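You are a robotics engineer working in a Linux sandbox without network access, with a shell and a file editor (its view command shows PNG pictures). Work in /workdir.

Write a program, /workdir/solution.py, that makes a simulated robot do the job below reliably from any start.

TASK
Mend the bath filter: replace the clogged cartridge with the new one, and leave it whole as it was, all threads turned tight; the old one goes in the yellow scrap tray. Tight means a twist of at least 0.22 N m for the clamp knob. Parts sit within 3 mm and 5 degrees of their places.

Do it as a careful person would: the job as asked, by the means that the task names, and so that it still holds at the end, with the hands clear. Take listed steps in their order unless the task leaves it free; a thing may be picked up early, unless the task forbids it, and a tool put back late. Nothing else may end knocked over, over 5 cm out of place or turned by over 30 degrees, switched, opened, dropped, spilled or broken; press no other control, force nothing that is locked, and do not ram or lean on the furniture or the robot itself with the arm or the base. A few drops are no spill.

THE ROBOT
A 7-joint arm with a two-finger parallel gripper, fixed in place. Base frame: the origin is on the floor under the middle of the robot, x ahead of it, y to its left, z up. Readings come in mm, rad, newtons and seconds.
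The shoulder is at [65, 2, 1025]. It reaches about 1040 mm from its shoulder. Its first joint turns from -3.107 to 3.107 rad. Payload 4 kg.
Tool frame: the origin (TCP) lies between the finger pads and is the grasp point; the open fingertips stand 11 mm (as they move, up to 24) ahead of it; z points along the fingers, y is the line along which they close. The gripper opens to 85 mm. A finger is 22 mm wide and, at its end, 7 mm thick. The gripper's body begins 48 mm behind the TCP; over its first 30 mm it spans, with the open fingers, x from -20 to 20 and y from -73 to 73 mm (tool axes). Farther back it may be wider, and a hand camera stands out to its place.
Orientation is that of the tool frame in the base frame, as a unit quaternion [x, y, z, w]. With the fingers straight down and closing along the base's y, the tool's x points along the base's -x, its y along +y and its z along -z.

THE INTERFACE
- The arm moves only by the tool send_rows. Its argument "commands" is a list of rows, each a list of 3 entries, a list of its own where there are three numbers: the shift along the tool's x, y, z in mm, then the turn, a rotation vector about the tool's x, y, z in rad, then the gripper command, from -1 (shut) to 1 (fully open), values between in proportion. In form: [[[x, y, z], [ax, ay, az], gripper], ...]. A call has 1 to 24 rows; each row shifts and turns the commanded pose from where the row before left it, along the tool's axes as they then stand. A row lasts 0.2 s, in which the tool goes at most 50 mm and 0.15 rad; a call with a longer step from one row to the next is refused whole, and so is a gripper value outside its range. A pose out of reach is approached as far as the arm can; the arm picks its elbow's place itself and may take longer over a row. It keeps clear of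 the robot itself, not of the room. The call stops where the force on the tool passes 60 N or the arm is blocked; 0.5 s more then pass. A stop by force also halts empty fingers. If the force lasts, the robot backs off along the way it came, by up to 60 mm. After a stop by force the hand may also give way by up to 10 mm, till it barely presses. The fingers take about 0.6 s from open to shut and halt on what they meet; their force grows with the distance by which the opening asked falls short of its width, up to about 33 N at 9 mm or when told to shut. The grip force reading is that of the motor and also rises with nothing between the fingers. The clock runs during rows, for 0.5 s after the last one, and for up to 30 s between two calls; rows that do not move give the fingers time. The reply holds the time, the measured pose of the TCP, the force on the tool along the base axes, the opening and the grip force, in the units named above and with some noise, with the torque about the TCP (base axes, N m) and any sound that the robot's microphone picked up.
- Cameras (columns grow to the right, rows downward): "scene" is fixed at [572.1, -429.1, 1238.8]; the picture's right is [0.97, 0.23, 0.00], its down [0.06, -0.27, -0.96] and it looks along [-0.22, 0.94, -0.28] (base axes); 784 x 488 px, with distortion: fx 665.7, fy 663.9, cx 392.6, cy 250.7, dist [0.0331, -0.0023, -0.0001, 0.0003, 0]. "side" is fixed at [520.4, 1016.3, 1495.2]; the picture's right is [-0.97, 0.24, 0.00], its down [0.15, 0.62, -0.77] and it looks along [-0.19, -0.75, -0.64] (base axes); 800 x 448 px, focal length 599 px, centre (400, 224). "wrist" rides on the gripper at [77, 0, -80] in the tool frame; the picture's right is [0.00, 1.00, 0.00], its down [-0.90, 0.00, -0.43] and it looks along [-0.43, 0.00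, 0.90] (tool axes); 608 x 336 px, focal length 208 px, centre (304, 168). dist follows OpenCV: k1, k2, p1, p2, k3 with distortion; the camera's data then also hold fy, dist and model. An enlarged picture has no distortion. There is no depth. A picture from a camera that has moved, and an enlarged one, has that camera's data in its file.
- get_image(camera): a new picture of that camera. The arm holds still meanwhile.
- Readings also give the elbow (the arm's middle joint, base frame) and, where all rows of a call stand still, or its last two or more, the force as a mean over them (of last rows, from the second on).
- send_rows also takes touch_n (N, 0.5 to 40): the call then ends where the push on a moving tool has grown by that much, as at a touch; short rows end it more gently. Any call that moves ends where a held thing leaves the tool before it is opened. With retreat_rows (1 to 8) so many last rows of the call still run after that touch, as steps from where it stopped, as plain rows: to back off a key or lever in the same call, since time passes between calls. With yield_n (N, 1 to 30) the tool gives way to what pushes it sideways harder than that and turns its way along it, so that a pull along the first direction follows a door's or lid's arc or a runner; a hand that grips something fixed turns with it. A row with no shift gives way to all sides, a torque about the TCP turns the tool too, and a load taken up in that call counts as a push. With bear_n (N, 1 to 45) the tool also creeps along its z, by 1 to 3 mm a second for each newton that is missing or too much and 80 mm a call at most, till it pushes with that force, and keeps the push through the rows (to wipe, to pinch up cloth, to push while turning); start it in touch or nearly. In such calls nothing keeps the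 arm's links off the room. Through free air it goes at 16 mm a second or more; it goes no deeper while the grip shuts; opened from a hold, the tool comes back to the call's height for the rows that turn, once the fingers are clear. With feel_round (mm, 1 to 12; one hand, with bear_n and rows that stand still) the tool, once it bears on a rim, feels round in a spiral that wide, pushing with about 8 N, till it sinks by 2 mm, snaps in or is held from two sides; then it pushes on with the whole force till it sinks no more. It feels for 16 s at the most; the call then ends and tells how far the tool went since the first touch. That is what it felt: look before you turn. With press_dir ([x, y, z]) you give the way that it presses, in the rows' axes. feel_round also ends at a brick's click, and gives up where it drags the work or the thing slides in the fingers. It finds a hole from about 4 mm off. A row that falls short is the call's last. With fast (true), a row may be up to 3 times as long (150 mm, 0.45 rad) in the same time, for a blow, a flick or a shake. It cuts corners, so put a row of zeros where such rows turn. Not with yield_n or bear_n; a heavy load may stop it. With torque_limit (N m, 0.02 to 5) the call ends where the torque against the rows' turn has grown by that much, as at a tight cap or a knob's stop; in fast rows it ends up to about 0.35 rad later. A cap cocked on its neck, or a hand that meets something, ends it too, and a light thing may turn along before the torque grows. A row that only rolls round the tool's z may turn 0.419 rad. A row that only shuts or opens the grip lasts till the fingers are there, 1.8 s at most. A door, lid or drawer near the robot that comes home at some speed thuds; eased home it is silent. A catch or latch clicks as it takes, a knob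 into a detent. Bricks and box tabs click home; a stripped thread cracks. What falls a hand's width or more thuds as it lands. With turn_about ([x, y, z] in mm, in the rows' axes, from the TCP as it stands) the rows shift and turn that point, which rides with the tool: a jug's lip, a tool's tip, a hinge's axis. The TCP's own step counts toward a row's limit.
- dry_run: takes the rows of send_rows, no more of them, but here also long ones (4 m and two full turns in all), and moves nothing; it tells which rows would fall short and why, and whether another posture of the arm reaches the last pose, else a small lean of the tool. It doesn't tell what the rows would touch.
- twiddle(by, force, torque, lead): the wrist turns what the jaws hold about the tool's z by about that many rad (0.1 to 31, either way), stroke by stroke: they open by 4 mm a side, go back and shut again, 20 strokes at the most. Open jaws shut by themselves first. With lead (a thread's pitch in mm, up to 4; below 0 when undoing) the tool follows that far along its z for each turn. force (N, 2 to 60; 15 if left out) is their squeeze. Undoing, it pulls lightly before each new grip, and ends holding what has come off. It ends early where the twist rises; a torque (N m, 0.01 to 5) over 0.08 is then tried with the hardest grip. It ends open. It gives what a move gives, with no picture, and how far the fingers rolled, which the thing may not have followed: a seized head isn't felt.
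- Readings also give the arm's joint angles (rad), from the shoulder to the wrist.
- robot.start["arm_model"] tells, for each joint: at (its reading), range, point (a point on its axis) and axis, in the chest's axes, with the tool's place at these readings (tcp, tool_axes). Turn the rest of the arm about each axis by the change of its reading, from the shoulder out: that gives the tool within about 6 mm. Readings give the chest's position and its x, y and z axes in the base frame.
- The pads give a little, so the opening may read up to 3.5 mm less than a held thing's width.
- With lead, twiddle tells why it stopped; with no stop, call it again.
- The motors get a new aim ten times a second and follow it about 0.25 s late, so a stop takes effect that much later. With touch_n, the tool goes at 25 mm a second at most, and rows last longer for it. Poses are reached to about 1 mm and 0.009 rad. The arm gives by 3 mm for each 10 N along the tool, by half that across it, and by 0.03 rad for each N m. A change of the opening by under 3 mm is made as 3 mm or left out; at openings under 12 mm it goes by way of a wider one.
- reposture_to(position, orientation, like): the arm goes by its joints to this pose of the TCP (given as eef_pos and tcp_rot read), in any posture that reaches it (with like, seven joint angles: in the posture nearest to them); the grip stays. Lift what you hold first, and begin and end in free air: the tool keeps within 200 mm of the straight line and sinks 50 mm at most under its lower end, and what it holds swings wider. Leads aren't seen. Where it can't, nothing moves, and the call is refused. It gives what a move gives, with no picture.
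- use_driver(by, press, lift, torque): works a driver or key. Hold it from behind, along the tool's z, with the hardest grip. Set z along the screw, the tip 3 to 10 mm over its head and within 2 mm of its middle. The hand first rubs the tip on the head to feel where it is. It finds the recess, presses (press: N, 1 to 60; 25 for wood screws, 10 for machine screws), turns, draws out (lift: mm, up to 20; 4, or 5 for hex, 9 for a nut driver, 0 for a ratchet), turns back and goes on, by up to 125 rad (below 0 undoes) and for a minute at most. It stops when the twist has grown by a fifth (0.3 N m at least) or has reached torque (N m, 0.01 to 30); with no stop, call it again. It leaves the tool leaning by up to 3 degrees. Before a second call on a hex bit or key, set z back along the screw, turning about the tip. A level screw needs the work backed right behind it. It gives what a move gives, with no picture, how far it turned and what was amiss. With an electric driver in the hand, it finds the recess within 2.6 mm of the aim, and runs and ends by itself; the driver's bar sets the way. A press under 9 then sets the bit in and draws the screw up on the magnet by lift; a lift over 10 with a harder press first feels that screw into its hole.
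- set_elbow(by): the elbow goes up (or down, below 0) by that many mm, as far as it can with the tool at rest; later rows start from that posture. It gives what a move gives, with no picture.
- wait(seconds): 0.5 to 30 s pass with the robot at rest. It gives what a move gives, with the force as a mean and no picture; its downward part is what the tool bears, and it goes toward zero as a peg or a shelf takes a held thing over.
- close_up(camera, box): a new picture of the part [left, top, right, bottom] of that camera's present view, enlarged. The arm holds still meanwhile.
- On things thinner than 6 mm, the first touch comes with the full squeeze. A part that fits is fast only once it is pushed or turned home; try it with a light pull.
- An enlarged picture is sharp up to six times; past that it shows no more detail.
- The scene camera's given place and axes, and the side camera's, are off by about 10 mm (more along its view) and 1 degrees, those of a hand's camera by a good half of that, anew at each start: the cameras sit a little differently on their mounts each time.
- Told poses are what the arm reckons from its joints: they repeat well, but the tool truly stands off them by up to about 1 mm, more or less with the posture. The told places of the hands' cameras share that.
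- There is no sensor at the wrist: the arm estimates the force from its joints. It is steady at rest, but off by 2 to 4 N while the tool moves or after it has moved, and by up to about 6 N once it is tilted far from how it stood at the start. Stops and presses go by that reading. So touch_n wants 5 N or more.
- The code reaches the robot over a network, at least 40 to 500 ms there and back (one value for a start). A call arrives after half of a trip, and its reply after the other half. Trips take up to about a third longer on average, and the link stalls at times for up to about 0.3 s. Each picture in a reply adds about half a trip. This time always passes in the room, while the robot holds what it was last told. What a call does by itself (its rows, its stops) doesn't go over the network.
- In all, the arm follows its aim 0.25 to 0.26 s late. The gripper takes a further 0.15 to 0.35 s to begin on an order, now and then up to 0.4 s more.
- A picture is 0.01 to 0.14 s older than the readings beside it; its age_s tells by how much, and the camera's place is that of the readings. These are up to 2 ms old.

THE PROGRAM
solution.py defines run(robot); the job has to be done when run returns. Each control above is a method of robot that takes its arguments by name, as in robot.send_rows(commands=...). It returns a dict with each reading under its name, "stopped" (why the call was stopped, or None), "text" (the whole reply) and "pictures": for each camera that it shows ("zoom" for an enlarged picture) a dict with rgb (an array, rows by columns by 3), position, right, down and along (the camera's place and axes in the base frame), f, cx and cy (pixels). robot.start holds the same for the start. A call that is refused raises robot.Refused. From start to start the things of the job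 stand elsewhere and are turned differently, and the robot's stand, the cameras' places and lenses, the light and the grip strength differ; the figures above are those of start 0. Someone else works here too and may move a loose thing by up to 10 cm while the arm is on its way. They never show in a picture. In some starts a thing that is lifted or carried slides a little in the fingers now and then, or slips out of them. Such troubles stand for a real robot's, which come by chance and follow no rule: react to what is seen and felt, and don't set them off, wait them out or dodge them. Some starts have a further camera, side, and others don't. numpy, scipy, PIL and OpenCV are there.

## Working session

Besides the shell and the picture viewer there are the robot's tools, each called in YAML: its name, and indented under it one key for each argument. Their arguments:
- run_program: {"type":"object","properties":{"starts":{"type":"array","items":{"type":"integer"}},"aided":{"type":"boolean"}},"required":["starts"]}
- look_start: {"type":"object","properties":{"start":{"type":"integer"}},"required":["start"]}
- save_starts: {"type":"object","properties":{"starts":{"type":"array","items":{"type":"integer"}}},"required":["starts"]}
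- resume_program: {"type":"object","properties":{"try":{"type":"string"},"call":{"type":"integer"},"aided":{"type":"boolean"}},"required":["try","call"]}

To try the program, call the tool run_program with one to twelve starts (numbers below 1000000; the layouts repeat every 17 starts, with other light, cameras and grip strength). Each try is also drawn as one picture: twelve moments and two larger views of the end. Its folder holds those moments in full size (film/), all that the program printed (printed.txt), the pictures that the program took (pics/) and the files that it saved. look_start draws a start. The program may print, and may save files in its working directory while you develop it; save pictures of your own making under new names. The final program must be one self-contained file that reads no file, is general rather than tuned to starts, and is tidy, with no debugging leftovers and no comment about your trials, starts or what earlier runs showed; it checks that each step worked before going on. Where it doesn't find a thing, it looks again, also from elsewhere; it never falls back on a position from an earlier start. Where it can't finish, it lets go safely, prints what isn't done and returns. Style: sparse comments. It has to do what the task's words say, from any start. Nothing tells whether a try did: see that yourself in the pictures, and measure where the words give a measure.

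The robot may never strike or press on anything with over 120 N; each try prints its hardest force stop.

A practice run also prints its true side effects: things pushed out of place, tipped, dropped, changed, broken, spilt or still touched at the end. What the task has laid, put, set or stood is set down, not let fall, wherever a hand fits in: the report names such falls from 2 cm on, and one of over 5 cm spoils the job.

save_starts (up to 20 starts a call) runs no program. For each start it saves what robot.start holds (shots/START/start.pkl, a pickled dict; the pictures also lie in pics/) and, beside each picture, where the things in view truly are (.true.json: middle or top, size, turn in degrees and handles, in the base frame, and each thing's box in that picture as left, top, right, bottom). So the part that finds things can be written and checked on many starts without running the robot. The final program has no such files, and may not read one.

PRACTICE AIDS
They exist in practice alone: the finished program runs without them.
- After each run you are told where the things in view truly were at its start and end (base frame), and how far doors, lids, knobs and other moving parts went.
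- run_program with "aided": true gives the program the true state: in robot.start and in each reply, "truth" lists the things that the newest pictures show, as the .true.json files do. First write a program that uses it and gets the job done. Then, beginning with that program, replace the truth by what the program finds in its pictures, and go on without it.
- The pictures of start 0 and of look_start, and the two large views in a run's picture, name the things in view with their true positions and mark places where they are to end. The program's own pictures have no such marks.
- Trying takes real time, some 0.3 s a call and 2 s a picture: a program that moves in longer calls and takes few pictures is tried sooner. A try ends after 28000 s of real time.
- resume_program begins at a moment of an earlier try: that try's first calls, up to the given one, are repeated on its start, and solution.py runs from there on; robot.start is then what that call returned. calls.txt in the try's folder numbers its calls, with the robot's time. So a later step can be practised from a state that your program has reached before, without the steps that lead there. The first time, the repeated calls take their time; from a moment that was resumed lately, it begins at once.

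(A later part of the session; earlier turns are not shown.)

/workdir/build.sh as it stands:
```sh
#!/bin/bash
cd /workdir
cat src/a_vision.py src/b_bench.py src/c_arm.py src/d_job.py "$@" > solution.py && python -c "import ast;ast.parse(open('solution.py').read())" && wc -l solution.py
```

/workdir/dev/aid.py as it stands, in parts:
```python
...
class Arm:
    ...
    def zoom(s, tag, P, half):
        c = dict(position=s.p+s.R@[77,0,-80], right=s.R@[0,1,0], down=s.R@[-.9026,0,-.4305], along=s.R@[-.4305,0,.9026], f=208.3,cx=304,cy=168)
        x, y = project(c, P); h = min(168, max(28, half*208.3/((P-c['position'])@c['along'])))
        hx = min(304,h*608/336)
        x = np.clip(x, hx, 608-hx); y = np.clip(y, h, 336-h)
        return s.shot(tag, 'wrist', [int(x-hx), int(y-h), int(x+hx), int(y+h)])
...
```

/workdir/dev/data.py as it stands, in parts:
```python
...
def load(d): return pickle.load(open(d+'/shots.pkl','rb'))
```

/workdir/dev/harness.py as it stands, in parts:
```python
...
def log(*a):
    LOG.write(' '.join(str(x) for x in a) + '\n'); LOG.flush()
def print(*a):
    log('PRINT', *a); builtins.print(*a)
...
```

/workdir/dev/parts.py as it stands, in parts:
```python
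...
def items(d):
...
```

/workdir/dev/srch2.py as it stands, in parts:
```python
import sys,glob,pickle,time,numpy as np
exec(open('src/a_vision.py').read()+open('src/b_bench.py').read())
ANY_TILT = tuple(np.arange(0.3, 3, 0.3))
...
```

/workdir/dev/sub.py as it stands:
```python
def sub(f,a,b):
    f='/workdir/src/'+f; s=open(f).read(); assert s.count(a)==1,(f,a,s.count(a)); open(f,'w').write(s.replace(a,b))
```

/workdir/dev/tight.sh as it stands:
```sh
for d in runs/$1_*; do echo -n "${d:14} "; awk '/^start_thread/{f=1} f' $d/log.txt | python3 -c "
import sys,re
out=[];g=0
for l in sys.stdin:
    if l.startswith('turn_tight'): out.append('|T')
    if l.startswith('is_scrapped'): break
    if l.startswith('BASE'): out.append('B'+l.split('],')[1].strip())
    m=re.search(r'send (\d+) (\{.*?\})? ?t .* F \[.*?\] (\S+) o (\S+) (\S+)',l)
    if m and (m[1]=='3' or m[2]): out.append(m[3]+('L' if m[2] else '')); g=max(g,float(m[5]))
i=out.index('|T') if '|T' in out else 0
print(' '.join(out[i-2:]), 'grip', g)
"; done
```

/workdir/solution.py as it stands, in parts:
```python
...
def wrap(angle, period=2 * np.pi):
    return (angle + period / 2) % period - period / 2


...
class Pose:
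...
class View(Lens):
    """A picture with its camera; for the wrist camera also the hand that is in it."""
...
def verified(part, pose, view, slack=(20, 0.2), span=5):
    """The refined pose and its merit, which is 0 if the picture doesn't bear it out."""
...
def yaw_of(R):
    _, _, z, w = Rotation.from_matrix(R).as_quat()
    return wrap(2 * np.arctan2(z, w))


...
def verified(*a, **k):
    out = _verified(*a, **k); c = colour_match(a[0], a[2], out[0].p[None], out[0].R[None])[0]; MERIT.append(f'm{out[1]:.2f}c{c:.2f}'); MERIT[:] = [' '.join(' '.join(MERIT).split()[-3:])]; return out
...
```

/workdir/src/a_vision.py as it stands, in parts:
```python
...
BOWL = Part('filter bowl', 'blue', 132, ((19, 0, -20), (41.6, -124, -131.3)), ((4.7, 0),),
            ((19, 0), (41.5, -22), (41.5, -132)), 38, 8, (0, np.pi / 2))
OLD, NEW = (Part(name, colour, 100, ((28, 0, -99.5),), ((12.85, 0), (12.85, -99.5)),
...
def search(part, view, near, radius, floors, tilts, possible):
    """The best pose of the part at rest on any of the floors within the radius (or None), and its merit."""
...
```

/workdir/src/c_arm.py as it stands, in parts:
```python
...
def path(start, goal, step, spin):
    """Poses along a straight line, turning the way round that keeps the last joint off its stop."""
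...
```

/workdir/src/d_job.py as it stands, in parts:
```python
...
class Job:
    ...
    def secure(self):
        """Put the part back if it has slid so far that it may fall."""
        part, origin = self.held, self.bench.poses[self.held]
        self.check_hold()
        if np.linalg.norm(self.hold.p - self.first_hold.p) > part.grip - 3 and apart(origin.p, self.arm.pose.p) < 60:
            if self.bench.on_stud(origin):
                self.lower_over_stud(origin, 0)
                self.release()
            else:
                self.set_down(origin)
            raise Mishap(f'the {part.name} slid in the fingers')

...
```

run_program:
  starts: [203,211,209,301,302,303,304,305,306,307,308,309]
  aided: true

```text
start 203: the program ran to its end; ended at 755 s after 584 calls; force stops 0; side effects: none; picture: runs/031_start203/film.png
truly, at the start (base frame, mm): new cartridge middle [561.0, 142.0, 810.0], turned -37.0 degrees; filter bowl middle [424.0, 311.0, 862.0], turned -45.0 degrees; clamp knob middle [424.0, 311.0, 941.0], turned -45.0 degrees; clogged cartridge middle [424.0, 311.0, 854.0], turned -45.0 degrees; yellow scrap tray top [261.0, 437.0, 764.0], turned -52.0 degrees; yellow scrap tray middle [261.0, 437.0, 777.0], turned -52.0 degrees; filter base middle [424.0, 311.0, 850.0], turned -45.0 degrees
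truly, at the end (base frame, mm): new cartridge middle [425.0, 311.0, 854.0], turned -12.0 degrees; filter bowl middle [424.0, 311.0, 862.0], turned -39.0 degrees; clamp knob middle [424.0, 312.0, 941.0], turned -48.0 degrees; clogged cartridge middle [260.0, 439.0, 814.0], turned -15.0 degrees; yellow scrap tray top [261.0, 437.0, 764.0], turned -52.0 degrees; filter base middle [424.0, 312.0, 850.0], turned -45.0 degrees; yellow scrap tray middle [261.0, 437.0, 777.0], turned -52.0 degrees
Mishap: stopped in row 5: the held thing left the tool; the commanded pose is now the measured one.
Mishap: the arm fell short.
The filter is mended.

start 211: the program ran to its end; ended at 785 s after 461 calls; force stops 0; side effects: none; picture: runs/031_start211/film.png
truly, at the start (base frame, mm): new cartridge middle [618.0, 149.0, 810.0], turned 115.0 degrees; filter bowl middle [601.0, 347.0, 862.0], turned -45.0 degrees; clamp knob middle [601.0, 347.0, 941.0], turned -45.0 degrees; clogged cartridge middle [601.0, 347.0, 854.0], turned -45.0 degrees; yellow scrap tray top [451.0, 509.0, 764.0], turned -53.0 degrees
truly, at the end (base frame, mm): new cartridge middle [600.0, 345.0, 854.0], turned 132.0 degrees; filter bowl middle [600.0, 345.0, 862.0], turned -44.0 degrees; clamp knob middle [600.0, 346.0, 941.0], turned -95.0 degrees; clogged cartridge middle [448.0, 510.0, 814.0], turned -24.0 degrees; yellow scrap tray top [451.0, 509.0, 764.0], turned -53.0 degrees; filter base middle [600.0, 346.0, 850.0], turned -46.0 degrees; yellow scrap tray middle [451.0, 509.0, 777.0], turned -53.0 degrees
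Mishap: the clamp knob is not where it was.
The filter is mended.

start 209: the program ran to its end; ended at 617 s after 456 calls; force stops 0; side effects: none; picture: runs/031_start209/film.png
truly, at the start (base frame, mm): new cartridge middle [614.0, 275.0, 810.0], turned 28.0 degrees; filter bowl middle [459.0, 347.0, 862.0], turned -45.0 degrees; clamp knob middle [459.0, 347.0, 941.0], turned -45.0 degrees; clogged cartridge middle [459.0, 347.0, 854.0], turned -45.0 degrees; yellow scrap tray top [279.0, 533.0, 764.0], turned -50.0 degrees
truly, at the end (base frame, mm): new cartridge middle [460.0, 348.0, 854.0], turned 43.0 degrees; filter bowl middle [460.0, 347.0, 862.0], turned -44.0 degrees; clamp knob middle [460.0, 347.0, 941.0], turned -49.0 degrees; clogged cartridge middle [275.0, 534.0, 814.0], turned -18.0 degrees; yellow scrap tray top [279.0, 534.0, 764.0], turned -50.0 degrees; filter base middle [460.0, 347.0, 850.0], turned -45.0 degrees; yellow scrap tray middle [279.0, 534.0, 777.0], turned -50.0 degrees
The filter is mended.

start 301: the program ran to its end; ended at 759 s after 454 calls; force stops 0; side effects: none; picture: runs/031_start301/film.png
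truly, at the start (base frame, mm): new cartridge middle [708.0, 157.0, 810.0], turned 102.0 degrees; filter bowl middle [530.0, 276.0, 862.0], turned -45.0 degrees; clamp knob middle [530.0, 276.0, 941.0], turned -45.0 degrees; clogged cartridge middle [530.0, 276.0, 854.0], turned -45.0 degrees; yellow scrap tray top [321.0, 417.0, 764.0], turned -63.0 degrees
truly, at the end (base frame, mm): new cartridge middle [529.0, 276.0, 854.0], turned 116.0 degrees; filter bowl middle [530.0, 276.0, 862.0], turned -45.0 degrees; clamp knob middle [529.0, 276.0, 941.0], turned -68.0 degrees; clogged cartridge middle [318.0, 416.0, 814.0], turned -17.0 degrees; yellow scrap tray top [321.0, 417.0, 764.0], turned -63.0 degrees; filter base middle [529.0, 276.0, 850.0], turned -48.0 degrees; yellow scrap tray middle [321.0, 417.0, 777.0], turned -63.0 degrees
The filter is mended.

start 302: the program ran to its end; ended at 797 s after 449 calls; force stops 0; side effects: none; picture: runs/031_start302/film.png
truly, at the start (base frame, mm): new cartridge middle [785.0, 202.0, 810.0], turned 177.0 degrees; filter bowl middle [636.0, 311.0, 862.0], turned -45.0 degrees; clamp knob middle [636.0, 311.0, 941.0], turned -45.0 degrees; clogged cartridge middle [636.0, 311.0, 854.0], turned -45.0 degrees; yellow scrap tray top [418.0, 492.0, 764.0], turned -40.0 degrees
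truly, at the end (base frame, mm): new cartridge middle [636.0, 311.0, 854.0], turned -169.0 degrees; filter bowl middle [636.0, 312.0, 862.0], turned -44.0 degrees; clamp knob middle [637.0, 311.0, 941.0], turned -61.0 degrees; clogged cartridge middle [412.0, 491.0, 814.0], turned -19.0 degrees; yellow scrap tray top [418.0, 493.0, 764.0], turned -40.0 degrees; filter base middle [637.0, 311.0, 850.0], turned -45.0 degrees
The filter is mended.

start 303: the program ran to its end; ended at 624 s after 453 calls; force stops 0; side effects: none; picture: runs/031_start303/film.png
truly, at the start (base frame, mm): new cartridge middle [758.0, 262.0, 810.0], turned -86.0 degrees; filter bowl middle [566.0, 382.0, 862.0], turned -45.0 degrees; clamp knob middle [566.0, 382.0, 941.0], turned -45.0 degrees; clogged cartridge middle [566.0, 382.0, 854.0], turned -45.0 degrees; yellow scrap tray top [362.0, 562.0, 764.0], turned -39.0 degrees
truly, at the end (base frame, mm): new cartridge middle [566.0, 382.0, 854.0], turned -69.0 degrees; filter bowl middle [567.0, 382.0, 862.0], turned -45.0 degrees; clamp knob middle [566.0, 382.0, 941.0], turned -52.0 degrees; clogged cartridge middle [358.0, 565.0, 814.0], turned -19.0 degrees; yellow scrap tray top [363.0, 562.0, 764.0], turned -39.0 degrees; filter base middle [566.0, 382.0, 850.0], turned -45.0 degrees; yellow scrap tray middle [363.0, 562.0, 777.0], turned -39.0 degrees
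The filter is mended.

start 304: the program ran to its end; ended at 638 s after 460 calls; force stops 0; side effects: none; picture: runs/031_start304/film.png
truly, at the start (base frame, mm): new cartridge middle [668.0, 141.0, 810.0], turned -95.0 degrees; filter bowl middle [530.0, 276.0, 862.0], turned -45.0 degrees; clamp knob middle [530.0, 276.0, 941.0], turned -45.0 degrees; clogged cartridge middle [530.0, 276.0, 854.0], turned -45.0 degrees; yellow scrap tray top [308.0, 417.0, 764.0], turned -56.0 degrees; yellow scrap tray middle [308.0, 417.0, 777.0], turned -56.0 degrees
truly, at the end (base frame, mm): new cartridge middle [530.0, 275.0, 854.0], turned -77.0 degrees; filter bowl middle [531.0, 276.0, 862.0], turned -44.0 degrees; clamp knob middle [530.0, 276.0, 941.0], turned 124.0 degrees; clogged cartridge middle [302.0, 416.0, 814.0], turned -15.0 degrees; yellow scrap tray top [308.0, 417.0, 764.0], turned -56.0 degrees; filter base middle [530.0, 276.0, 850.0], turned -45.0 degrees; yellow scrap tray middle [308.0, 417.0, 777.0], turned -56.0 degrees
The filter is mended.

start 305: the program ran to its end; ended at 659 s after 453 calls; force stops 0; side effects: none; picture: runs/031_start305/film.png
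truly, at the start (base frame, mm): new cartridge middle [561.0, 142.0, 810.0], turned -37.0 degrees; filter bowl middle [424.0, 311.0, 862.0], turned -45.0 degrees; clamp knob middle [424.0, 311.0, 941.0], turned -45.0 degrees; clogged cartridge middle [424.0, 311.0, 854.0], turned -45.0 degrees; yellow scrap tray top [261.0, 437.0, 764.0], turned -52.0 degrees; filter base middle [424.0, 311.0, 850.0], turned -45.0 degrees; yellow scrap tray middle [261.0, 437.0, 777.0], turned -52.0 degrees
truly, at the end (base frame, mm): new cartridge middle [424.0, 310.0, 854.0], turned -12.0 degrees; filter bowl middle [425.0, 310.0, 862.0], turned -45.0 degrees; clamp knob middle [424.0, 311.0, 941.0], turned -53.0 degrees; clogged cartridge middle [259.0, 438.0, 814.0], turned -19.0 degrees; yellow scrap tray top [261.0, 437.0, 764.0], turned -52.0 degrees; filter base middle [424.0, 311.0, 850.0], turned -45.0 degrees; yellow scrap tray middle [261.0, 437.0, 777.0], turned -52.0 degrees
The filter is mended.

start 306: the program ran to its end; ended at 666 s after 467 calls; force stops 0; side effects: none; picture: runs/031_start306/film.png
truly, at the start (base frame, mm): new cartridge middle [600.0, 332.0, 810.0], turned 74.0 degrees; filter bowl middle [495.0, 453.0, 862.0], turned -45.0 degrees; clamp knob middle [495.0, 453.0, 941.0], turned -45.0 degrees; clogged cartridge middle [495.0, 453.0, 854.0], turned -45.0 degrees; yellow scrap tray top [258.0, 563.0, 764.0], turned -41.0 degrees
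truly, at the end (base frame, mm): new cartridge middle [495.0, 454.0, 854.0], turned 89.0 degrees; filter bowl middle [495.0, 454.0, 862.0], turned -49.0 degrees; clamp knob middle [495.0, 453.0, 941.0], turned 107.0 degrees; clogged cartridge middle [255.0, 564.0, 814.0], turned -20.0 degrees; yellow scrap tray top [258.0, 564.0, 764.0], turned -41.0 degrees; filter base middle [495.0, 453.0, 850.0], turned -45.0 degrees; yellow scrap tray middle [258.0, 564.0, 777.0], turned -41.0 degrees
The filter is mended.

start 307: the program ran to its end; ended at 668 s after 455 calls; force stops 0; side effects: none; picture: runs/031_start307/film.png
truly, at the start (base frame, mm): new cartridge middle [605.0, 37.0, 810.0], turned 145.0 degrees; filter bowl middle [460.0, 276.0, 862.0], turned -45.0 degrees; clamp knob middle [460.0, 276.0, 941.0], turned -45.0 degrees; clogged cartridge middle [460.0, 276.0, 854.0], turned -45.0 degrees; yellow scrap tray top [255.0, 395.0, 764.0], turned -14.0 degrees; yellow scrap tray middle [255.0, 395.0, 777.0], turned -14.0 degrees; filter base middle [460.0, 276.0, 850.0], turned -45.0 degrees
truly, at the end (base frame, mm): new cartridge middle [460.0, 275.0, 854.0], turned 176.0 degrees; filter bowl middle [460.0, 275.0, 862.0], turned -45.0 degrees; clamp knob middle [460.0, 276.0, 941.0], turned -57.0 degrees; clogged cartridge middle [251.0, 391.0, 814.0], turned -16.0 degrees; yellow scrap tray top [255.0, 395.0, 764.0], turned -14.0 degrees; filter base middle [460.0, 276.0, 850.0], turned -45.0 degrees; yellow scrap tray middle [255.0, 395.0, 777.0], turned -14.0 degrees
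The filter is mended.

start 308: the program ran to its end; ended at 600 s after 451 calls; force stops 0; side effects: none; picture: runs/031_start308/film.png
truly, at the start (base frame, mm): new cartridge middle [720.0, 191.0, 810.0], turned 15.0 degrees; filter bowl middle [601.0, 347.0, 862.0], turned -45.0 degrees; clamp knob middle [601.0, 347.0, 941.0], turned -45.0 degrees; clogged cartridge middle [601.0, 347.0, 854.0], turned -45.0 degrees; yellow scrap tray top [434.0, 501.0, 764.0], turned -49.0 degrees
truly, at the end (base frame, mm): new cartridge middle [601.0, 347.0, 854.0], turned 31.0 degrees; filter bowl middle [602.0, 347.0, 862.0], turned -45.0 degrees; clamp knob middle [601.0, 347.0, 941.0], turned -62.0 degrees; clogged cartridge middle [433.0, 502.0, 814.0], turned -24.0 degrees; yellow scrap tray top [435.0, 502.0, 764.0], turned -49.0 degrees; filter base middle [601.0, 347.0, 850.0], turned -45.0 degrees; yellow scrap tray middle [435.0, 502.0, 777.0], turned -49.0 degrees
The filter is mended.

start 309: the program ran to its end; ended at 634 s after 484 calls; force stops 1, the hardest at 60 N; side effects: none; picture: runs/031_start309/film.png
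truly, at the start (base frame, mm): new cartridge middle [758.0, 126.0, 810.0], turned 17.0 degrees; filter bowl middle [601.0, 276.0, 862.0], turned -45.0 degrees; clamp knob middle [601.0, 276.0, 941.0], turned -45.0 degrees; clogged cartridge middle [601.0, 276.0, 854.0], turned -45.0 degrees; yellow scrap tray top [370.0, 396.0, 764.0], turned -81.0 degrees
truly, at the end (base frame, mm): new cartridge middle [600.0, 276.0, 854.0], turned 34.0 degrees; filter bowl middle [601.0, 275.0, 862.0], turned -44.0 degrees; clamp knob middle [601.0, 276.0, 941.0], turned -71.0 degrees; clogged cartridge middle [365.0, 391.0, 814.0], turned -20.0 degrees; yellow scrap tray top [370.0, 396.0, 764.0], turned -81.0 degrees; filter base middle [601.0, 276.0, 850.0], turned -46.0 degrees; yellow scrap tray middle [370.0, 396.0, 777.0], turned -81.0 degrees
Mishap: stopped in row 1: the force on the tool passed its limit at 60 N (the readings are from after the stop); the commanded pose is now the measured one.
The filter is mended.
```

```bash
cd /workdir && grep -B22 -A14 "passed its limit" runs/031_start309/log.txt | cut -c1-210 | head -60; echo ------; grep -B14 -A6 "PRINT Mishap: the arm fell" runs/031_start203/log.txt | cut -c1-210; echo -----; grep -B6 -A8 "PRINT Mishap" runs/031_start211/log.txt | cut -c1-200
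```

```text
   #284 send 3  t 350.3 [599.5, 275.9, 940.0] F [-0.3, -1.1, 0.7] -0.01 o 84.8 0.1 j [0.5, 0.7, 0.0, 1.1, 0.0, 1.2, 0.0] 
   #285 pic73 {'camera': 'wrist', 'box': [159, 87, 455, 250]}
 -> inspect new cartridge P[601.1, 275.9, 903.3]/0.6 ERR [0.8, 0.3, -0.7] tilt 0 yaw 34.0 m0.76c0.91 m0.00c0.95 m0.83c0.94
fit filter bowl
take filter bowl
approach filter bowl
   #286 send 1  t 351.8 [599.7, 276.0, 939.5] F [-0.2, -0.9, 1.3] 0.12 o 57.6 0.1 j [0.5, 0.7, 0.0, 1.1, 0.0, 1.2, 0.0] 
   #287 dry every row is in reach
   #288 send 1  t 352.7 [599.5, 276.1, 968.7] F [-1.3, -1.2, 0.7] -0.12 o 57.6 0.0 j [0.5, 0.7, 0.0, 1.0, 0.0, 1.3, 0.0] 
   #289 send 5  t 354.4 [436.2, 247.4, 970.7] F [0.3, -0.3, -0.4] -0.03 o 57.6 0.0 j [0.5, 0.4, -0.0, 1.6, 0.0, 1.1, -0.0] 
   #290 send 3 {'touch_n': 12} t 356.6 [437.4, 247.8, 928.2] F [0.9, -1.1, 0.5] 0.08 o 57.6 0.1 j [0.5, 0.5, -0.1, 1.7, 0.0, 1.0, 0.0] 
   #291 pic74 {'camera': 'wrist', 'box': [139, 64, 475, 250]}
 -> inspect filter bowl P[436.4, 247.6, 890.5]/0.7 ERR [-0.3, -0.1, -1.5] tilt 0 yaw -38.0 m0.00c0.95 m0.83c0.94 m0.79c1.00
   #292 send 1  t 357.5 [436.3, 248.3, 928.2] F [0.8, -0.7, 0.1] 0.02 o 57.6 0.1 j [0.5, 0.5, -0.1, 1.7, 0.0, 1.0, -0.0] 
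   #293 send 1  t 358.3 [436.0, 247.1, 929.2] F [1.2, -0.4, -0.4] 0.07 o 57.6 0.0 j [0.5, 0.5, -0.1, 1.7, 0.0, 1.0, -0.0] 
   #294 pic75 {'camera': 'wrist', 'box': [139, 62, 475, 248]}
 -> inspect filter bowl P[436.4, 247.9, 890.7]/0.7 ERR [-0.3, 0.3, -1.3] tilt 0 yaw -38.0 m0.83c0.94 m0.79c1.00 m0.79c1.00
   #295 send 2 {'touch_n': 8} t 360.2 [437.2, 247.1, 896.7] F [1.4, -1.2, 0.0] 0.04 o 57.6 0.1 j [0.5, 0.5, -0.1, 1.7, 0.0, 0.9, -0.0] 
   #296 pic76 {'camera': 'wrist', 'box': [108, 63, 504, 282]}
 -> inspect filter bowl P[436.6, 247.3, 890.4]/1.3 ERR [-0.7, 0.0, -1.6] tilt 0 yaw -38.0 m0.79c1.00 m0.79c1.00 m0.68c1.00
   #297 send 1  t 361.1 [436.3, 248.0, 896.8] F [1.3, -0.9, 0.3] 0.08 o 57.6 0.0 j [0.5, 0.5, -0.1, 1.7, 0.0, 0.9, -0.0] 
   #298 send 1  t 361.9 [436.5, 246.5, 896.5] F [1.4, -1.0, -0.1] -0.04 o 57.6 0.2 j [0.5, 0.5, -0.1, 1.7, 0.0, 0.9, 0.0] 
   #299 send 1  t 363.0 [437.2, 246.6, 898.7] F [1.1, -0.7, -1.7] -0.05 o 36.0 32.3 j [0.5, 0.5, -0.1, 1.7, 0.0, 0.9, 0.0] stopped in row 1: the force on the tool passed its limit at 60 N (the  stops so far:1, 
 !! take stopped in row 1: the force on the tool passed its limit at 60 N (the readings are from after the stop); the commanded pose is now the measured one
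 !! fit stopped in row 1: the force on the tool passed its limit at 60 N (the readings are from after the stop); the commanded pose is now the measured one
PRINT Mishap: stopped in row 1: the force on the tool passed its limit at 60 N (the readings are from after the stop); the commanded pose is now the measured one.
recover filter bowl
   #300 send 1  t 364.2 [437.4, 246.8, 899.3] F [1.2, -0.6, -0.6] -0.09 o 56.8 0.1 j [0.5, 0.5, -0.1, 1.7, 0.0, 0.9, 0.0]  stops so far:1, the hardest at 60 N
locate filter bowl [436.63, 247.29, 890.35]
   #301 send 2  t 365.2 [437.3, 246.0, 959.8] F [0.3, -1.0, 0.0] -0.21 o 56.8 0.2 j [0.5, 0.4, -0.1, 1.6, 0.0, 1.1, 0.0]  stops so far:1, the hardest at 60 N
   #302 send 5  t 366.7 [403.3, 226.4, 1129.4] F [0.7, -0.6, 1.0] -0.16 o 56.8 0.0 j [0.5, -0.0, -0.1, 1.7, -0.0, 1.1, 0.0]  stops so far:1, the hardest at 60 N
   #303 send 1  t 367.5 [403.2, 225.3, 1128.8] F [0.7, -0.6, 1.2] -0.18 o 56.8 0.1 j [0.5, -0.0, -0.1, 1.7, -0.0, 1.1, 0.0]  stops so far:1, the hardest at 60 N
   #304 repo 0 {'position': [403.250107367723, 225.25272206890767, 1129.1860814729268]} t 369.3 [403.2, 225.5, 1128.9] F [0.7, -0.7, 1.1] -0.16 o 56.8 0.1 j [0.5, -0.0, -0.1, 1.7, -0.0, 1.1, 0.0]  stops so far:
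   #305 send 1  t 370.4 [403.1, 225.5, 1128.9] F [0.6, -0.7, 1.1] -0.17 o 85.2 0.1 j [0.5, -0.0, -0.1, 1.7, -0.0, 1.1, 0.0]  stops so far:1, the hardest at 60 N
   #306 pic77 {'camera': 'wrist'}
   #307 pic78 {'camera': 'wrist', 'box': [215, 100, 396, 200]}
 -> spot filter bowl P[435.1, 247.4, 890.7]/0.0 ERR [-1.9, 0.4, -1.3] tilt 0 yaw -38.0 m0.00c0.91 m0.00c1.00 m0.68c1.00
fit filter bowl
take filter bowl
approach filter bowl
------
   #357 send 4  t 433.8 [68.9, 620.0, 959.6] F [-0.8, -0.6, -1.8] 0.03 o 40.5 29.0 j [1.8, 1.1, -0.0, 0.5, 0.5, 1.8, 1.1] 
secure
   #358 pic96 {'camera': 'wrist', 'box': [195, 158, 402, 272]}
 -> check_hold clamp knob P[75.5, 618.7, 930.7]/178.5 ERR [1.8, -0.4, -0.3] tilt 180 yaw 60.0 m0.51c0.78 m0.00c0.60 m0.00c0.23
   #359 send 24  t 440.9 [434.5, 151.3, 960.6] F [-3.8, -1.2, -0.8] 0.13 o 40.5 28.7 j [1.2, 0.2, 0.3, 2.5, 1.8, 0.7, -2.6] 
   #360 send 1  t 441.7 [450.2, 131.6, 961.0] F [-1.9, 0.8, -1.9] 0.05 o 40.5 28.5 j [1.2, 0.3, 0.3, 2.5, 1.7, 0.8, -2.7] 
   #361 send 7 {'touch_n': 12} t 447.9 [448.9, 131.5, 824.5] F [-2.5, -0.1, -0.2] 0.09 o 40.5 28.4 j [0.2, 1.3, -1.1, 2.5, 2.0, 2.1, -2.9] 
 -> carry clamp knob P[477.1, 124.2, 781.9]/90.0 ERR [1.5, -1.9, -33.1] tilt 97 yaw -105.0
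   #362 pic97 {'camera': 'wrist', 'box': [196, 159, 403, 273]}
 -> check_hold clamp knob P[479.5, 125.4, 805.9]/103.0 ERR [4.2, -0.7, -6.2] tilt 97 yaw -105.0 m0.45c0.79 m0.44c0.71 m0.61c0.85
   #363 send 2  t 448.9 [447.2, 132.6, 821.4] F [-1.1, 0.1, -0.1] -0.05 o 40.5 29.2 j [0.3, 1.3, -1.0, 2.5, 2.0, 2.0, -3.1]  out of reach, approached as far as the arm can:row 1 (row 1: joint 4, 6, 7 at its end
 !! park the arm fell short
 !! take the arm fell short
 !! refit_knob the arm fell short
PRINT Mishap: the arm fell short.
recover clamp knob
   #364 send 2  t 450.0 [448.9, 134.5, 846.7] F [-0.6, -0.9, -1.2] 0.12 o 40.5 28.9 j [0.3, 1.1, -0.9, 2.5, 1.9, 1.9, -3.1] 
refit_knob clamp knob
take clamp knob
park
carry ([576.46, 195.14, 760.88] [556.46, 135.14, 760.88] [636.46, 211.14, 760.88]) 35 (P[-12.9, 1.5, 21.0]/90.0 P[-0.0, 0.0, 0.0]/180.0)
-----
   #309 send 7 {'touch_n': 12} t 494.8 [412.8, 338.4, 817.6] F [1.6, -0.1, 2.6] 0.06 o 63.4 0.1 j [0.9, 0.7, 0.1, 1.7, -0.1, 0.8, 0.1] 
   #310 pic83 {'camera': 'wrist', 'box': [216, 141, 386, 236]}
 -> inspect clamp knob None  m0.00c0.92 m0.69c0.96 m0.00c0.00
 !! approach the clamp knob is not where it was
 !! take the clamp knob is not where it was
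 !! refit_knob the clamp knob is not where it was
PRINT Mishap: the clamp knob is not where it was.
recover clamp knob
locate clamp knob [412.96, 338.13, 785.22]
   #311 send 4  t 497.1 [412.9, 337.4, 960.7] F [2.5, -0.3, -0.6] -0.08 o 63.4 0.0 j [0.9, 0.5, 0.2, 1.5, -0.1, 1.2, 0.1] 
   #312 send 5  t 498.9 [384.5, 310.7, 1128.3] F [0.3, -1.6, -0.9] 0.09 o 63.4 0.1 j [0.9, 0.1, 0.1, 1.6, -0.0, 1.1, 0.0] 
   #313 send 1  t 500.1 [384.4, 310.6, 1129.0] F [0.1, -0.9, -0.3] 0.08 o 63.4 0.1 j [0.9, 0.1, 0.1, 1.6, -0.0, 1.1, 0.0] 
   #314 repo 0 {'position': [384.19190804415734, 310.3426047416757, 1129.2209298195196]} t 502.4 [384.4, 310.6, 1128.7] F [-0.1, -1.0, -1.1] 0.06 o 63.4 0.0 j [0.5, 0.1, -0.2, 1.6, 0.0, 1.1, -0.0] 
   #315 send 1  t 503.6 [383.7, 309.6, 1129.7] F [-0.5, -1.0, 0.4] 0.03 o 63.4 0.0 j [0.5, 0.1, -0.2, 1.6, 0.0, 1.1, -0.0] 
   #316 send 1  t 505.1 [383.4, 309.9, 1129.7] F [0.1, -2.4, 0.1] 0.11 o 85.1 0.0 j [0.5, 0.1, -0.2, 1.6, 0.0, 1.1, -0.0] 
```

```bash
cd /workdir && cat > dev/grips.py <<'E'
import sys,glob,re,collections,numpy as np
R=collections.defaultdict(list)
for r in sys.argv[1:]:
  for f in sorted(glob.glob(f'runs/{r}_*/log.txt')):
    prev=None; part=None
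    for line in open(f):
        m=re.match(r' -> inspect (\w+ \w+) P\[(.*?)\]/(\S+) ERR \[(.*?)\]',line)
        if m: part=m.group(1); top=eval(m.group(2))[2]-eval(m.group(4))[2]; tilt=float(m.group(3))
        m=re.match(r'   #(\d+) send (\d+) .*?t [\d.]+ (\[.*?\]) F (\[.*?\]) \S+ o (\S+) (\S+)',line)
        if m:
            cur=(eval(m.group(3)),eval(m.group(4)),float(m.group(5)),float(m.group(6)))
            if prev and prev[3]<5 and cur[3]>15 and part and tilt<10:
                R[part,round(top/20)].append((prev[0][2]-top,cur[0][2]-prev[0][2],cur[1][2]-prev[1][2],cur[2],np.hypot(*(np.array(cur[0])-prev[0])[:2]),f[5:-8]))
            prev=cur
for k,v in sorted(R.items()):
    A=np.array([x[:5] for x in v]); print(k,len(v),'tcp over top',np.percentile(A[:,0],[0,50,100]).round(1),'dz',np.percentile(A[:,1],[0,50,90,100]).round(1),'dF',np.percentile(A[:,2],[0,50,90,100]).round(1),'open',np.percentile(A[:,3],[0,50,100]).round(1))
for k in R:
    if 'bowl' in k[0]:
        print(k)
        for x in sorted(R[k])[:14]: print('   ',np.round(x[:5],1),x[5])
E
python dev/grips.py 028 031
```

```text
('clamp knob', 39) 25 tcp over top [0.6 2.  4.4] dz [-0.6 -0.1  0.6  0.8] dF [-0.6  0.   0.3  1.5] open [40.2 40.4 40.9]
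('clamp knob', 48) 582 tcp over top [-0.9  1.9  4.9] dz [-1.2  0.1  0.6  1.7] dF [-1.9  0.1  1.4  3.4] open [40.2 40.4 40.9]
('clogged cartridge', 45) 24 tcp over top [-6.1 -4.2 -2.3] dz [-0.4  0.1  0.6  1. ] dF [-2.5 -0.1  0.7  2.1] open [53.9 55.2 56.2]
('filter bowl', 45) 25 tcp over top [4.3 6.5 8.6] dz [-0.3  0.5  2.2  2.6] dF [-1.6  1.1  3.1  5.3] open [36.  37.3 38.1]
('filter bowl', 46) 25 tcp over top [4.8 6.4 9.3] dz [-0.3  0.6  2.4  2.8] dF [-1.   1.5  3.5  5.6] open [36.  37.5 38.2]
('new cartridge', 43) 26 tcp over top [-5.8 -4.  -1.9] dz [-0.7  0.2  0.5  0.8] dF [-1.1  0.1  0.6  2.2] open [54.  55.2 56.1]
('filter bowl', 46)
    [ 4.8  2.6  3.1 38.1  0.1] 031_start209
    [ 5.   2.8  3.4 37.3  1.5] 028_start109
    [ 5.1  2.7  5.6 36.   0.7] 031_start309
    [ 5.4  0.2 -0.4 36.3  0.3] 028_start111
    [ 5.4  2.   1.1 37.6  1.4] 028_start106
    [ 5.5  0.  -1.  36.   0.2] 028_start105
    [ 5.5  1.8  2.3 37.5  0.3] 031_start303
    [ 5.7  2.   4.3 36.3  1.2] 031_start304
    [ 5.7  2.2  3.5 37.3  1.1] 031_start211
    [ 5.8  0.6  0.7 38.   0.7] 028_start101
    [ 6.   1.5  2.3 38.2  0.5] 031_start306
    [ 6.4  0.5  2.6 38.1  1.1] 028_start110
    [ 6.4  1.6  1.6 36.4  0.6] 031_start302
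    [ 6.5  0.4 -0.6 38.1  0.1] 028_start102
('filter bowl', 45)
    [ 4.3  2.1  3.7 36.4  0.4] 031_start309
    [ 4.5  2.2 -1.6 36.   0.7] 031_start309
    [ 4.6  1.4  2.3 38.1  0.6] 031_start209
    [ 4.8  2.6  0.9 37.   0.7] 031_start211
    [ 5.3  1.   2.3 36.3  0.5] 031_start304
    [ 5.3  1.2  2.6 36.   0.3] 028_start111
    [ 5.5  0.6  1.1 36.3  0.4] 031_start301
    [ 5.7  2.5  3.3 36.4  0.3] 031_start302
    [ 5.8  0.5  1.2 38.   0.1] 028_start101
    [ 5.8  2.   5.3 36.7  0.4] 028_start109
    [ 5.9  1.3  1.5 37.6  0.7] 028_start106
    [ 6.3  0.4 -0.6 36.8  0.1] 028_start113
    [ 6.5 -0.3  0.1 37.7  0.2] 028_start108
    [ 6.6  0.   1.5 37.5  0.4] 031_start303
```

```bash
cd /workdir && python - <<'E'
import sys; sys.path.insert(0,'dev')
from sub import sub
sub('a_vision.py','38, 8, (0, np.pi / 2))','38, 6, (0, np.pi / 2))')
sub('d_job.py','> part.grip - 3 and','> part.grip - 1 and')
E
bash dev/tight.sh 031; grep -h FOOT runs/031_*/log.txt | cut -c1-170
cat > dev/margins.py <<'E'
import sys,glob,re,collections,numpy as np
M=collections.defaultdict(list)
for r in sys.argv[1:]:
  for f in sorted(glob.glob(f'runs/{r}_*/log.txt')):
    for line in open(f):
        m=re.match(r' -> (inspect|check_hold|spot) (\w+ \w+) (\S+)',line)
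        if not m: continue
        ms=[(float(x),float(c)) for x,c in re.findall(r' m(\d\.\d\d)c(\d\.\d\d)',line)]
        t=re.search(r'tilt (\d+)',line)
        if not ms or (t and int(t.group(1))>10): continue
        x,c=ms[-1] if m.group(1)=='inspect' else max(ms)
        M[m.group(1),m.group(2)].append((x/max(c,.01),c,f[14:-8]))
for k,v in sorted(M.items()):
    print(k,len(v),'share',[(round(x[0],2),x[2]) for x in sorted(v)[:4]],'colour',[(x[1],x[2]) for x in sorted(v,key=lambda x:x[1])[:4]])
E
python dev/margins.py 031
python - <<'E'
import glob,re,numpy as np
for f in sorted(glob.glob('/workdir/runs/031_*/log.txt')):
    step='';out=[];first=None;last=None
    for l in open(f):
        if re.match(r'(undo_knob|take|bring_to_stud|start_thread|turn_tight|refit_knob)',l): step=l.split()[0]+' '+' '.join(l.split()[1:2])
        if l.startswith('BASE'):
            c,y=eval(l[5:]); first=first or (c,y); d=(c[0]-first[0][0],c[1]-first[0][1],y-first[1])
            if last is None or np.abs(np.array(d)-last).max()>=2: out.append((step,d)); last=np.array(d)
    print(f[14:-8],out[1:])
E
```

```text
203 -0.11L -0.1L |T 0.35 0.33 0.49 0.59 0.6 0.29 -0.05 grip 29.7
209 0.06L 0.12L |T 0.51 0.39 0.58 1.08 0.06 grip 34.3
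211 B-45.0) -0.35L |T B-46.0) 0.54 0.71 0.85 0.75 -0.04 grip 41.4
301 0.02L -0.22L |T B-46.0) 0.55 B-46.0) 0.7 B-46.0) 0.71 B-46.0) B-48.0) 0.91 B-48.0) -0.02 grip 42.5
302 0.46L -0.24L |T 0.69 B-45.0) 0.62 -0.02 grip 23.2
303 0.11L 0.09L |T 0.68 0.85 0.75 0.91 0.15 grip 34.5
304 0.05L 0.01L |T 0.62 0.56 0.46 0.75 0.04 grip 29.1
305 -0.12L -0.27L |T 0.36 0.36 0.64 0.17 0.28 0.42 -0.14 grip 26.2
306 -0.11L -0.07L |T 0.37 0.3 0.72 0.69 0.58 -0.12 grip 25.4
307 -0.01L 0.02L |T 0.55 0.71 0.89 0.89 -0.17 grip 32.3
308 0.0L -0.07L |T 0.48 0.38 0.81 0.8 0.13 grip 34.3
309 -0.12L -0.28L |T 0.43 0.35 0.11 0.87 0.95 B-46.0) 0.94 -0.04 grip 33.3
FOOT [424.5, 311.1, 760.9] mount [3.044, -2.711, -0.619, 0.007, -0.007, -0.009] gains [1.0, 1.038, 1.044] ERR [0.5, 0.1, 0.9] tilt 0 yaw -45.0
FOOT [460.3, 346.7, 759.0] mount [0.64, -4.88, 3.484, -0.011, 0.01, 0.004] gains [1.003, 1.009, 1.0] ERR [1.3, -0.3, -1.0] tilt 0 yaw -45.0
FOOT [600.1, 347.0, 759.2] mount [1.69, 2.052, 0.647, 0.006, -0.004, 0.007] gains [1.0, 1.06, 1.007] ERR [-0.9, -0.0, -0.8] tilt 0 yaw -45.0
FOOT [529.9, 275.3, 759.9] mount [-3.973, -4.487, -0.177, -0.0, 0.012, -0.001] gains [1.0, 1.023, 1.062] ERR [-0.1, -0.7, -0.1] tilt 0 yaw -45.0
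FOOT [636.2, 312.5, 760.0] mount [1.929, -3.747, -6.658, -0.01, 0.012, 0.008] gains [1.0, 1.011, 1.035] ERR [0.2, 1.5, -0.0] tilt 0 yaw -45.0
FOOT [566.4, 381.4, 759.8] mount [-0.244, -0.735, 0.774, -0.004, 0.001, 0.013] gains [1.0, 1.029, 1.023] ERR [0.4, -0.6, -0.2] tilt 0 yaw -45.0
FOOT [529.3, 276.5, 759.5] mount [-4.122, -8.895, 8.626, -0.001, -0.002, -0.002] gains [1.0, 1.062, 1.131] ERR [-0.7, 0.5, -0.5] tilt 0 yaw -45.0
FOOT [424.2, 310.5, 760.7] mount [-2.374, 2.578, -9.889, 0.002, 0.005, -0.007] gains [1.0, 1.054, 1.128] ERR [0.2, -0.5, 0.7] tilt 0 yaw -45.0
FOOT [494.7, 452.7, 760.5] mount [-1.15, -4.053, 7.164, 0.0, -0.004, 0.011] gains [1.0, 1.063, 1.073] ERR [-0.3, -0.3, 0.5] tilt 0 yaw -45.0
FOOT [459.3, 276.6, 760.8] mount [9.241, 3.518, 7.858, -0.01, 0.001, 0.007] gains [1.134, 1.065, 1.0] ERR [-0.7, 0.6, 0.8] tilt 0 yaw -45.0
FOOT [601.3, 346.4, 760.8] mount [3.239, -2.487, 5.922, 0.006, 0.001, -0.004] gains [1.0, 1.01, 1.003] ERR [0.3, -0.6, 0.8] tilt 0 yaw -45.0
FOOT [600.5, 276.0, 759.2] mount [-2.657, -1.251, 6.597, -0.011, -0.004, -0.02] gains [1.107, 1.055, 1.0] ERR [-0.5, -0.0, -0.8] tilt 0 yaw -45.0
('check_hold', 'clamp knob') 141 share [(0.87, '203'), (0.88, '203'), (0.89, '307'), (0.89, '203')] colour [(0.71, '203'), (0.71, '203'), (0.76, '307'), (0.79, '301')]
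('check_hold', 'clogged cartridge') 60 share [(0.85, '309'), (0.87, '307'), (0.88, '306'), (0.89, '203')] colour [(0.85, '307'), (0.85, '308'), (0.85, '309'), (0.86, '209')]
('check_hold', 'filter bowl') 132 share [(0.61, '304'), (0.66, '209'), (0.67, '203'), (0.67, '301')] colour [(0.88, '203'), (0.88, '209'), (0.88, '301'), (0.88, '304')]
('check_hold', 'new cartridge') 72 share [(0.84, '309'), (0.84, '309'), (0.85, '203'), (0.86, '304')] colour [(0.87, '305'), (0.87, '305'), (0.88, '209'), (0.88, '305')]
('inspect', 'clamp knob') 448 share [(0.0, '211'), (0.6, '203'), (0.82, '307'), (0.84, '307')] colour [(0.0, '211'), (0.55, '203'), (0.73, '307'), (0.76, '203')]
('inspect', 'clogged cartridge') 72 share [(0.88, '309'), (0.9, '309'), (0.9, '309'), (0.93, '306')] colour [(0.87, '309'), (0.88, '307'), (0.88, '308'), (0.88, '309')]
('inspect', 'filter bowl') 99 share [(0.68, '309'), (0.7, '307'), (0.7, '211'), (0.71, '306')] colour [(0.92, '203'), (0.92, '203'), (0.92, '209'), (0.92, '209')]
('inspect', 'new cartridge') 48 share [(0.88, '309'), (0.9, '304'), (0.92, '306'), (0.92, '309')] colour [(0.91, '211'), (0.91, '305'), (0.91, '305'), (0.92, '209')]
('spot', 'clamp knob') 1 share [(0.78, '211')] colour [(1.0, '211')]
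('spot', 'filter bowl') 1 share [(0.68, '309')] colour [(1.0, '309')]
('spot', 'new cartridge') 12 share [(0.0, '211'), (0.91, '307'), (0.94, '305'), (0.95, '306')] colour [(0.94, '305'), (0.95, '309'), (0.96, '209'), (0.96, '301')]
031_start203 []
031_start209 []
031_start211 []
031_start301 [('turn_tight ', (0.0, -2.0, -1.0)), ('turn_tight ', (-1.0, -1.0, -3.0))]
031_start302 []
031_start303 []
031_start304 []
031_start305 []
031_start306 []
031_start307 []
031_start308 []
031_start309 []
```

```bash
cd /workdir && ./build.sh && cat > /tmp/t4.py <<'E'
import sys, json, numpy as np, cv2, glob
sys.path.insert(0,'/workdir')
from PIL import Image
import solution as S
def pic(f):
    j=json.load(open(f[:-4]+'.json')); j['rgb']=np.array(Image.open(f).convert('RGB')); return j
mount=np.array([3.044, -2.711, -0.619, 0.007, -0.007, -0.009])
pose=S.Pose([424,311,956])
for f in sorted(glob.glob('/workdir/runs/030_start203/pics/*zoom.png'))[7:]:
    v=S.View(pic(f),mount)
    best=max((S.verified(S.KNOB,S.Pose(pose.p*[1,1,0]+z*S.UP),v,(10,.03)) for z in (955,961)),key=lambda x:x[1])
    if best[1]>0.7: pose=best[0]; print(f[-12:-9],pose.p.round(1),round(np.degrees(S.wrap(S.yaw_of(pose.R),np.pi/3))),end=' | ')
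E
python /tmp/t4.py; tail -45 runs/030_start203/calls.txt | tr '\n' ';'
```

```text
1315 solution.py
056 [424.2 311.1 954.8] -15 | 059 [424.3 311.1 954.7] -15 | 061 [424.  311.3 954.6] -15 | 067 [423.9 311.3 954.7] -15 | 077 [423.9 311.5 955.1] -15 | 087 [423.9 311.5 955.6] -15 | 097 [424.  311.4 956.4] -14 | 107 [424.  311.4 957.1] -14 | 116 [423.9 311.2 957.9] -14 | 126 [423.9 311.4 958.4] -14 | 138 [423.8 311.5 958.9] -13 | 148 [424.1 311.7 959.7] -13 | 159 [423.5 311.5 960.3] -12 | 171 [424.2 311.5 960.9] -12 | 182 [424.3 311.5 961.7] -11 | 376 [425.  312.2 963.2] 20 | 385 [419.8 310.7 961.7] -29 | 392 [419.7 310.9 960.8] -30 | 399 [419.5 311.  960.3] -30 | 406 [419.6 310.9 959.6] 30 | 413 [419.1 310.7 959. ] 29 | 420 [419.7 311.1 958.6] 29 | 428 [419.6 311.  957.8] 29 | 435 [419.6 310.9 957.2] 29 | 442 [419.8 311.  956.6] 29 | 452 [419.7 311.  956.1] 29 | 462 [419.8 310.9 955.3] 29 | 470 [419.7 310.7 954.9] -10 | 475 [419.6 310.8 954.9] -14 | 478 [419.6 310.9 955.1] -18 | 480 [419.3 311.  954.9] -22 | 485 [419.7 310.9 954.9] -26 | 404 526.7 s send_rows;405 527.8 s send_rows;406 531.1 s send_rows;407 531.2 s close_up;408 532.1 s send_rows;409 532.8 s send_rows;410 534.7 s send_rows;411 540.0 s send_rows;412 545.4 s send_rows;413 546.9 s send_rows;414 548.1 s send_rows;415 551.4 s send_rows;416 551.5 s close_up;417 552.3 s send_rows;418 553.1 s send_rows;419 554.8 s send_rows;420 560.9 s send_rows;421 567.0 s send_rows;422 568.2 s send_rows;423 570.7 s send_rows;424 570.7 s close_up;425 571.6 s send_rows;426 572.3 s send_rows;427 574.2 s send_rows;428 575.4 s send_rows;429 575.4 s close_up;430 576.7 s send_rows;431 576.7 s close_up;432 578.0 s send_rows;433 578.0 s close_up;434 579.2 s send_rows;435 579.3 s close_up;436 580.8 s send_rows;437 581.9 s send_rows;438 582.0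 s close_up;439 584.0 s send_rows;440 584.7 s send_rows;441 589.2 s reposture_to;442 589.3 s get_image;443 589.8 s close_up;444 591.0 s send_rows;445 593.3 s send_rows;446 594.1 s send_rows;447 596.4 s reposture_to;448 597.1 s send_rows;
```

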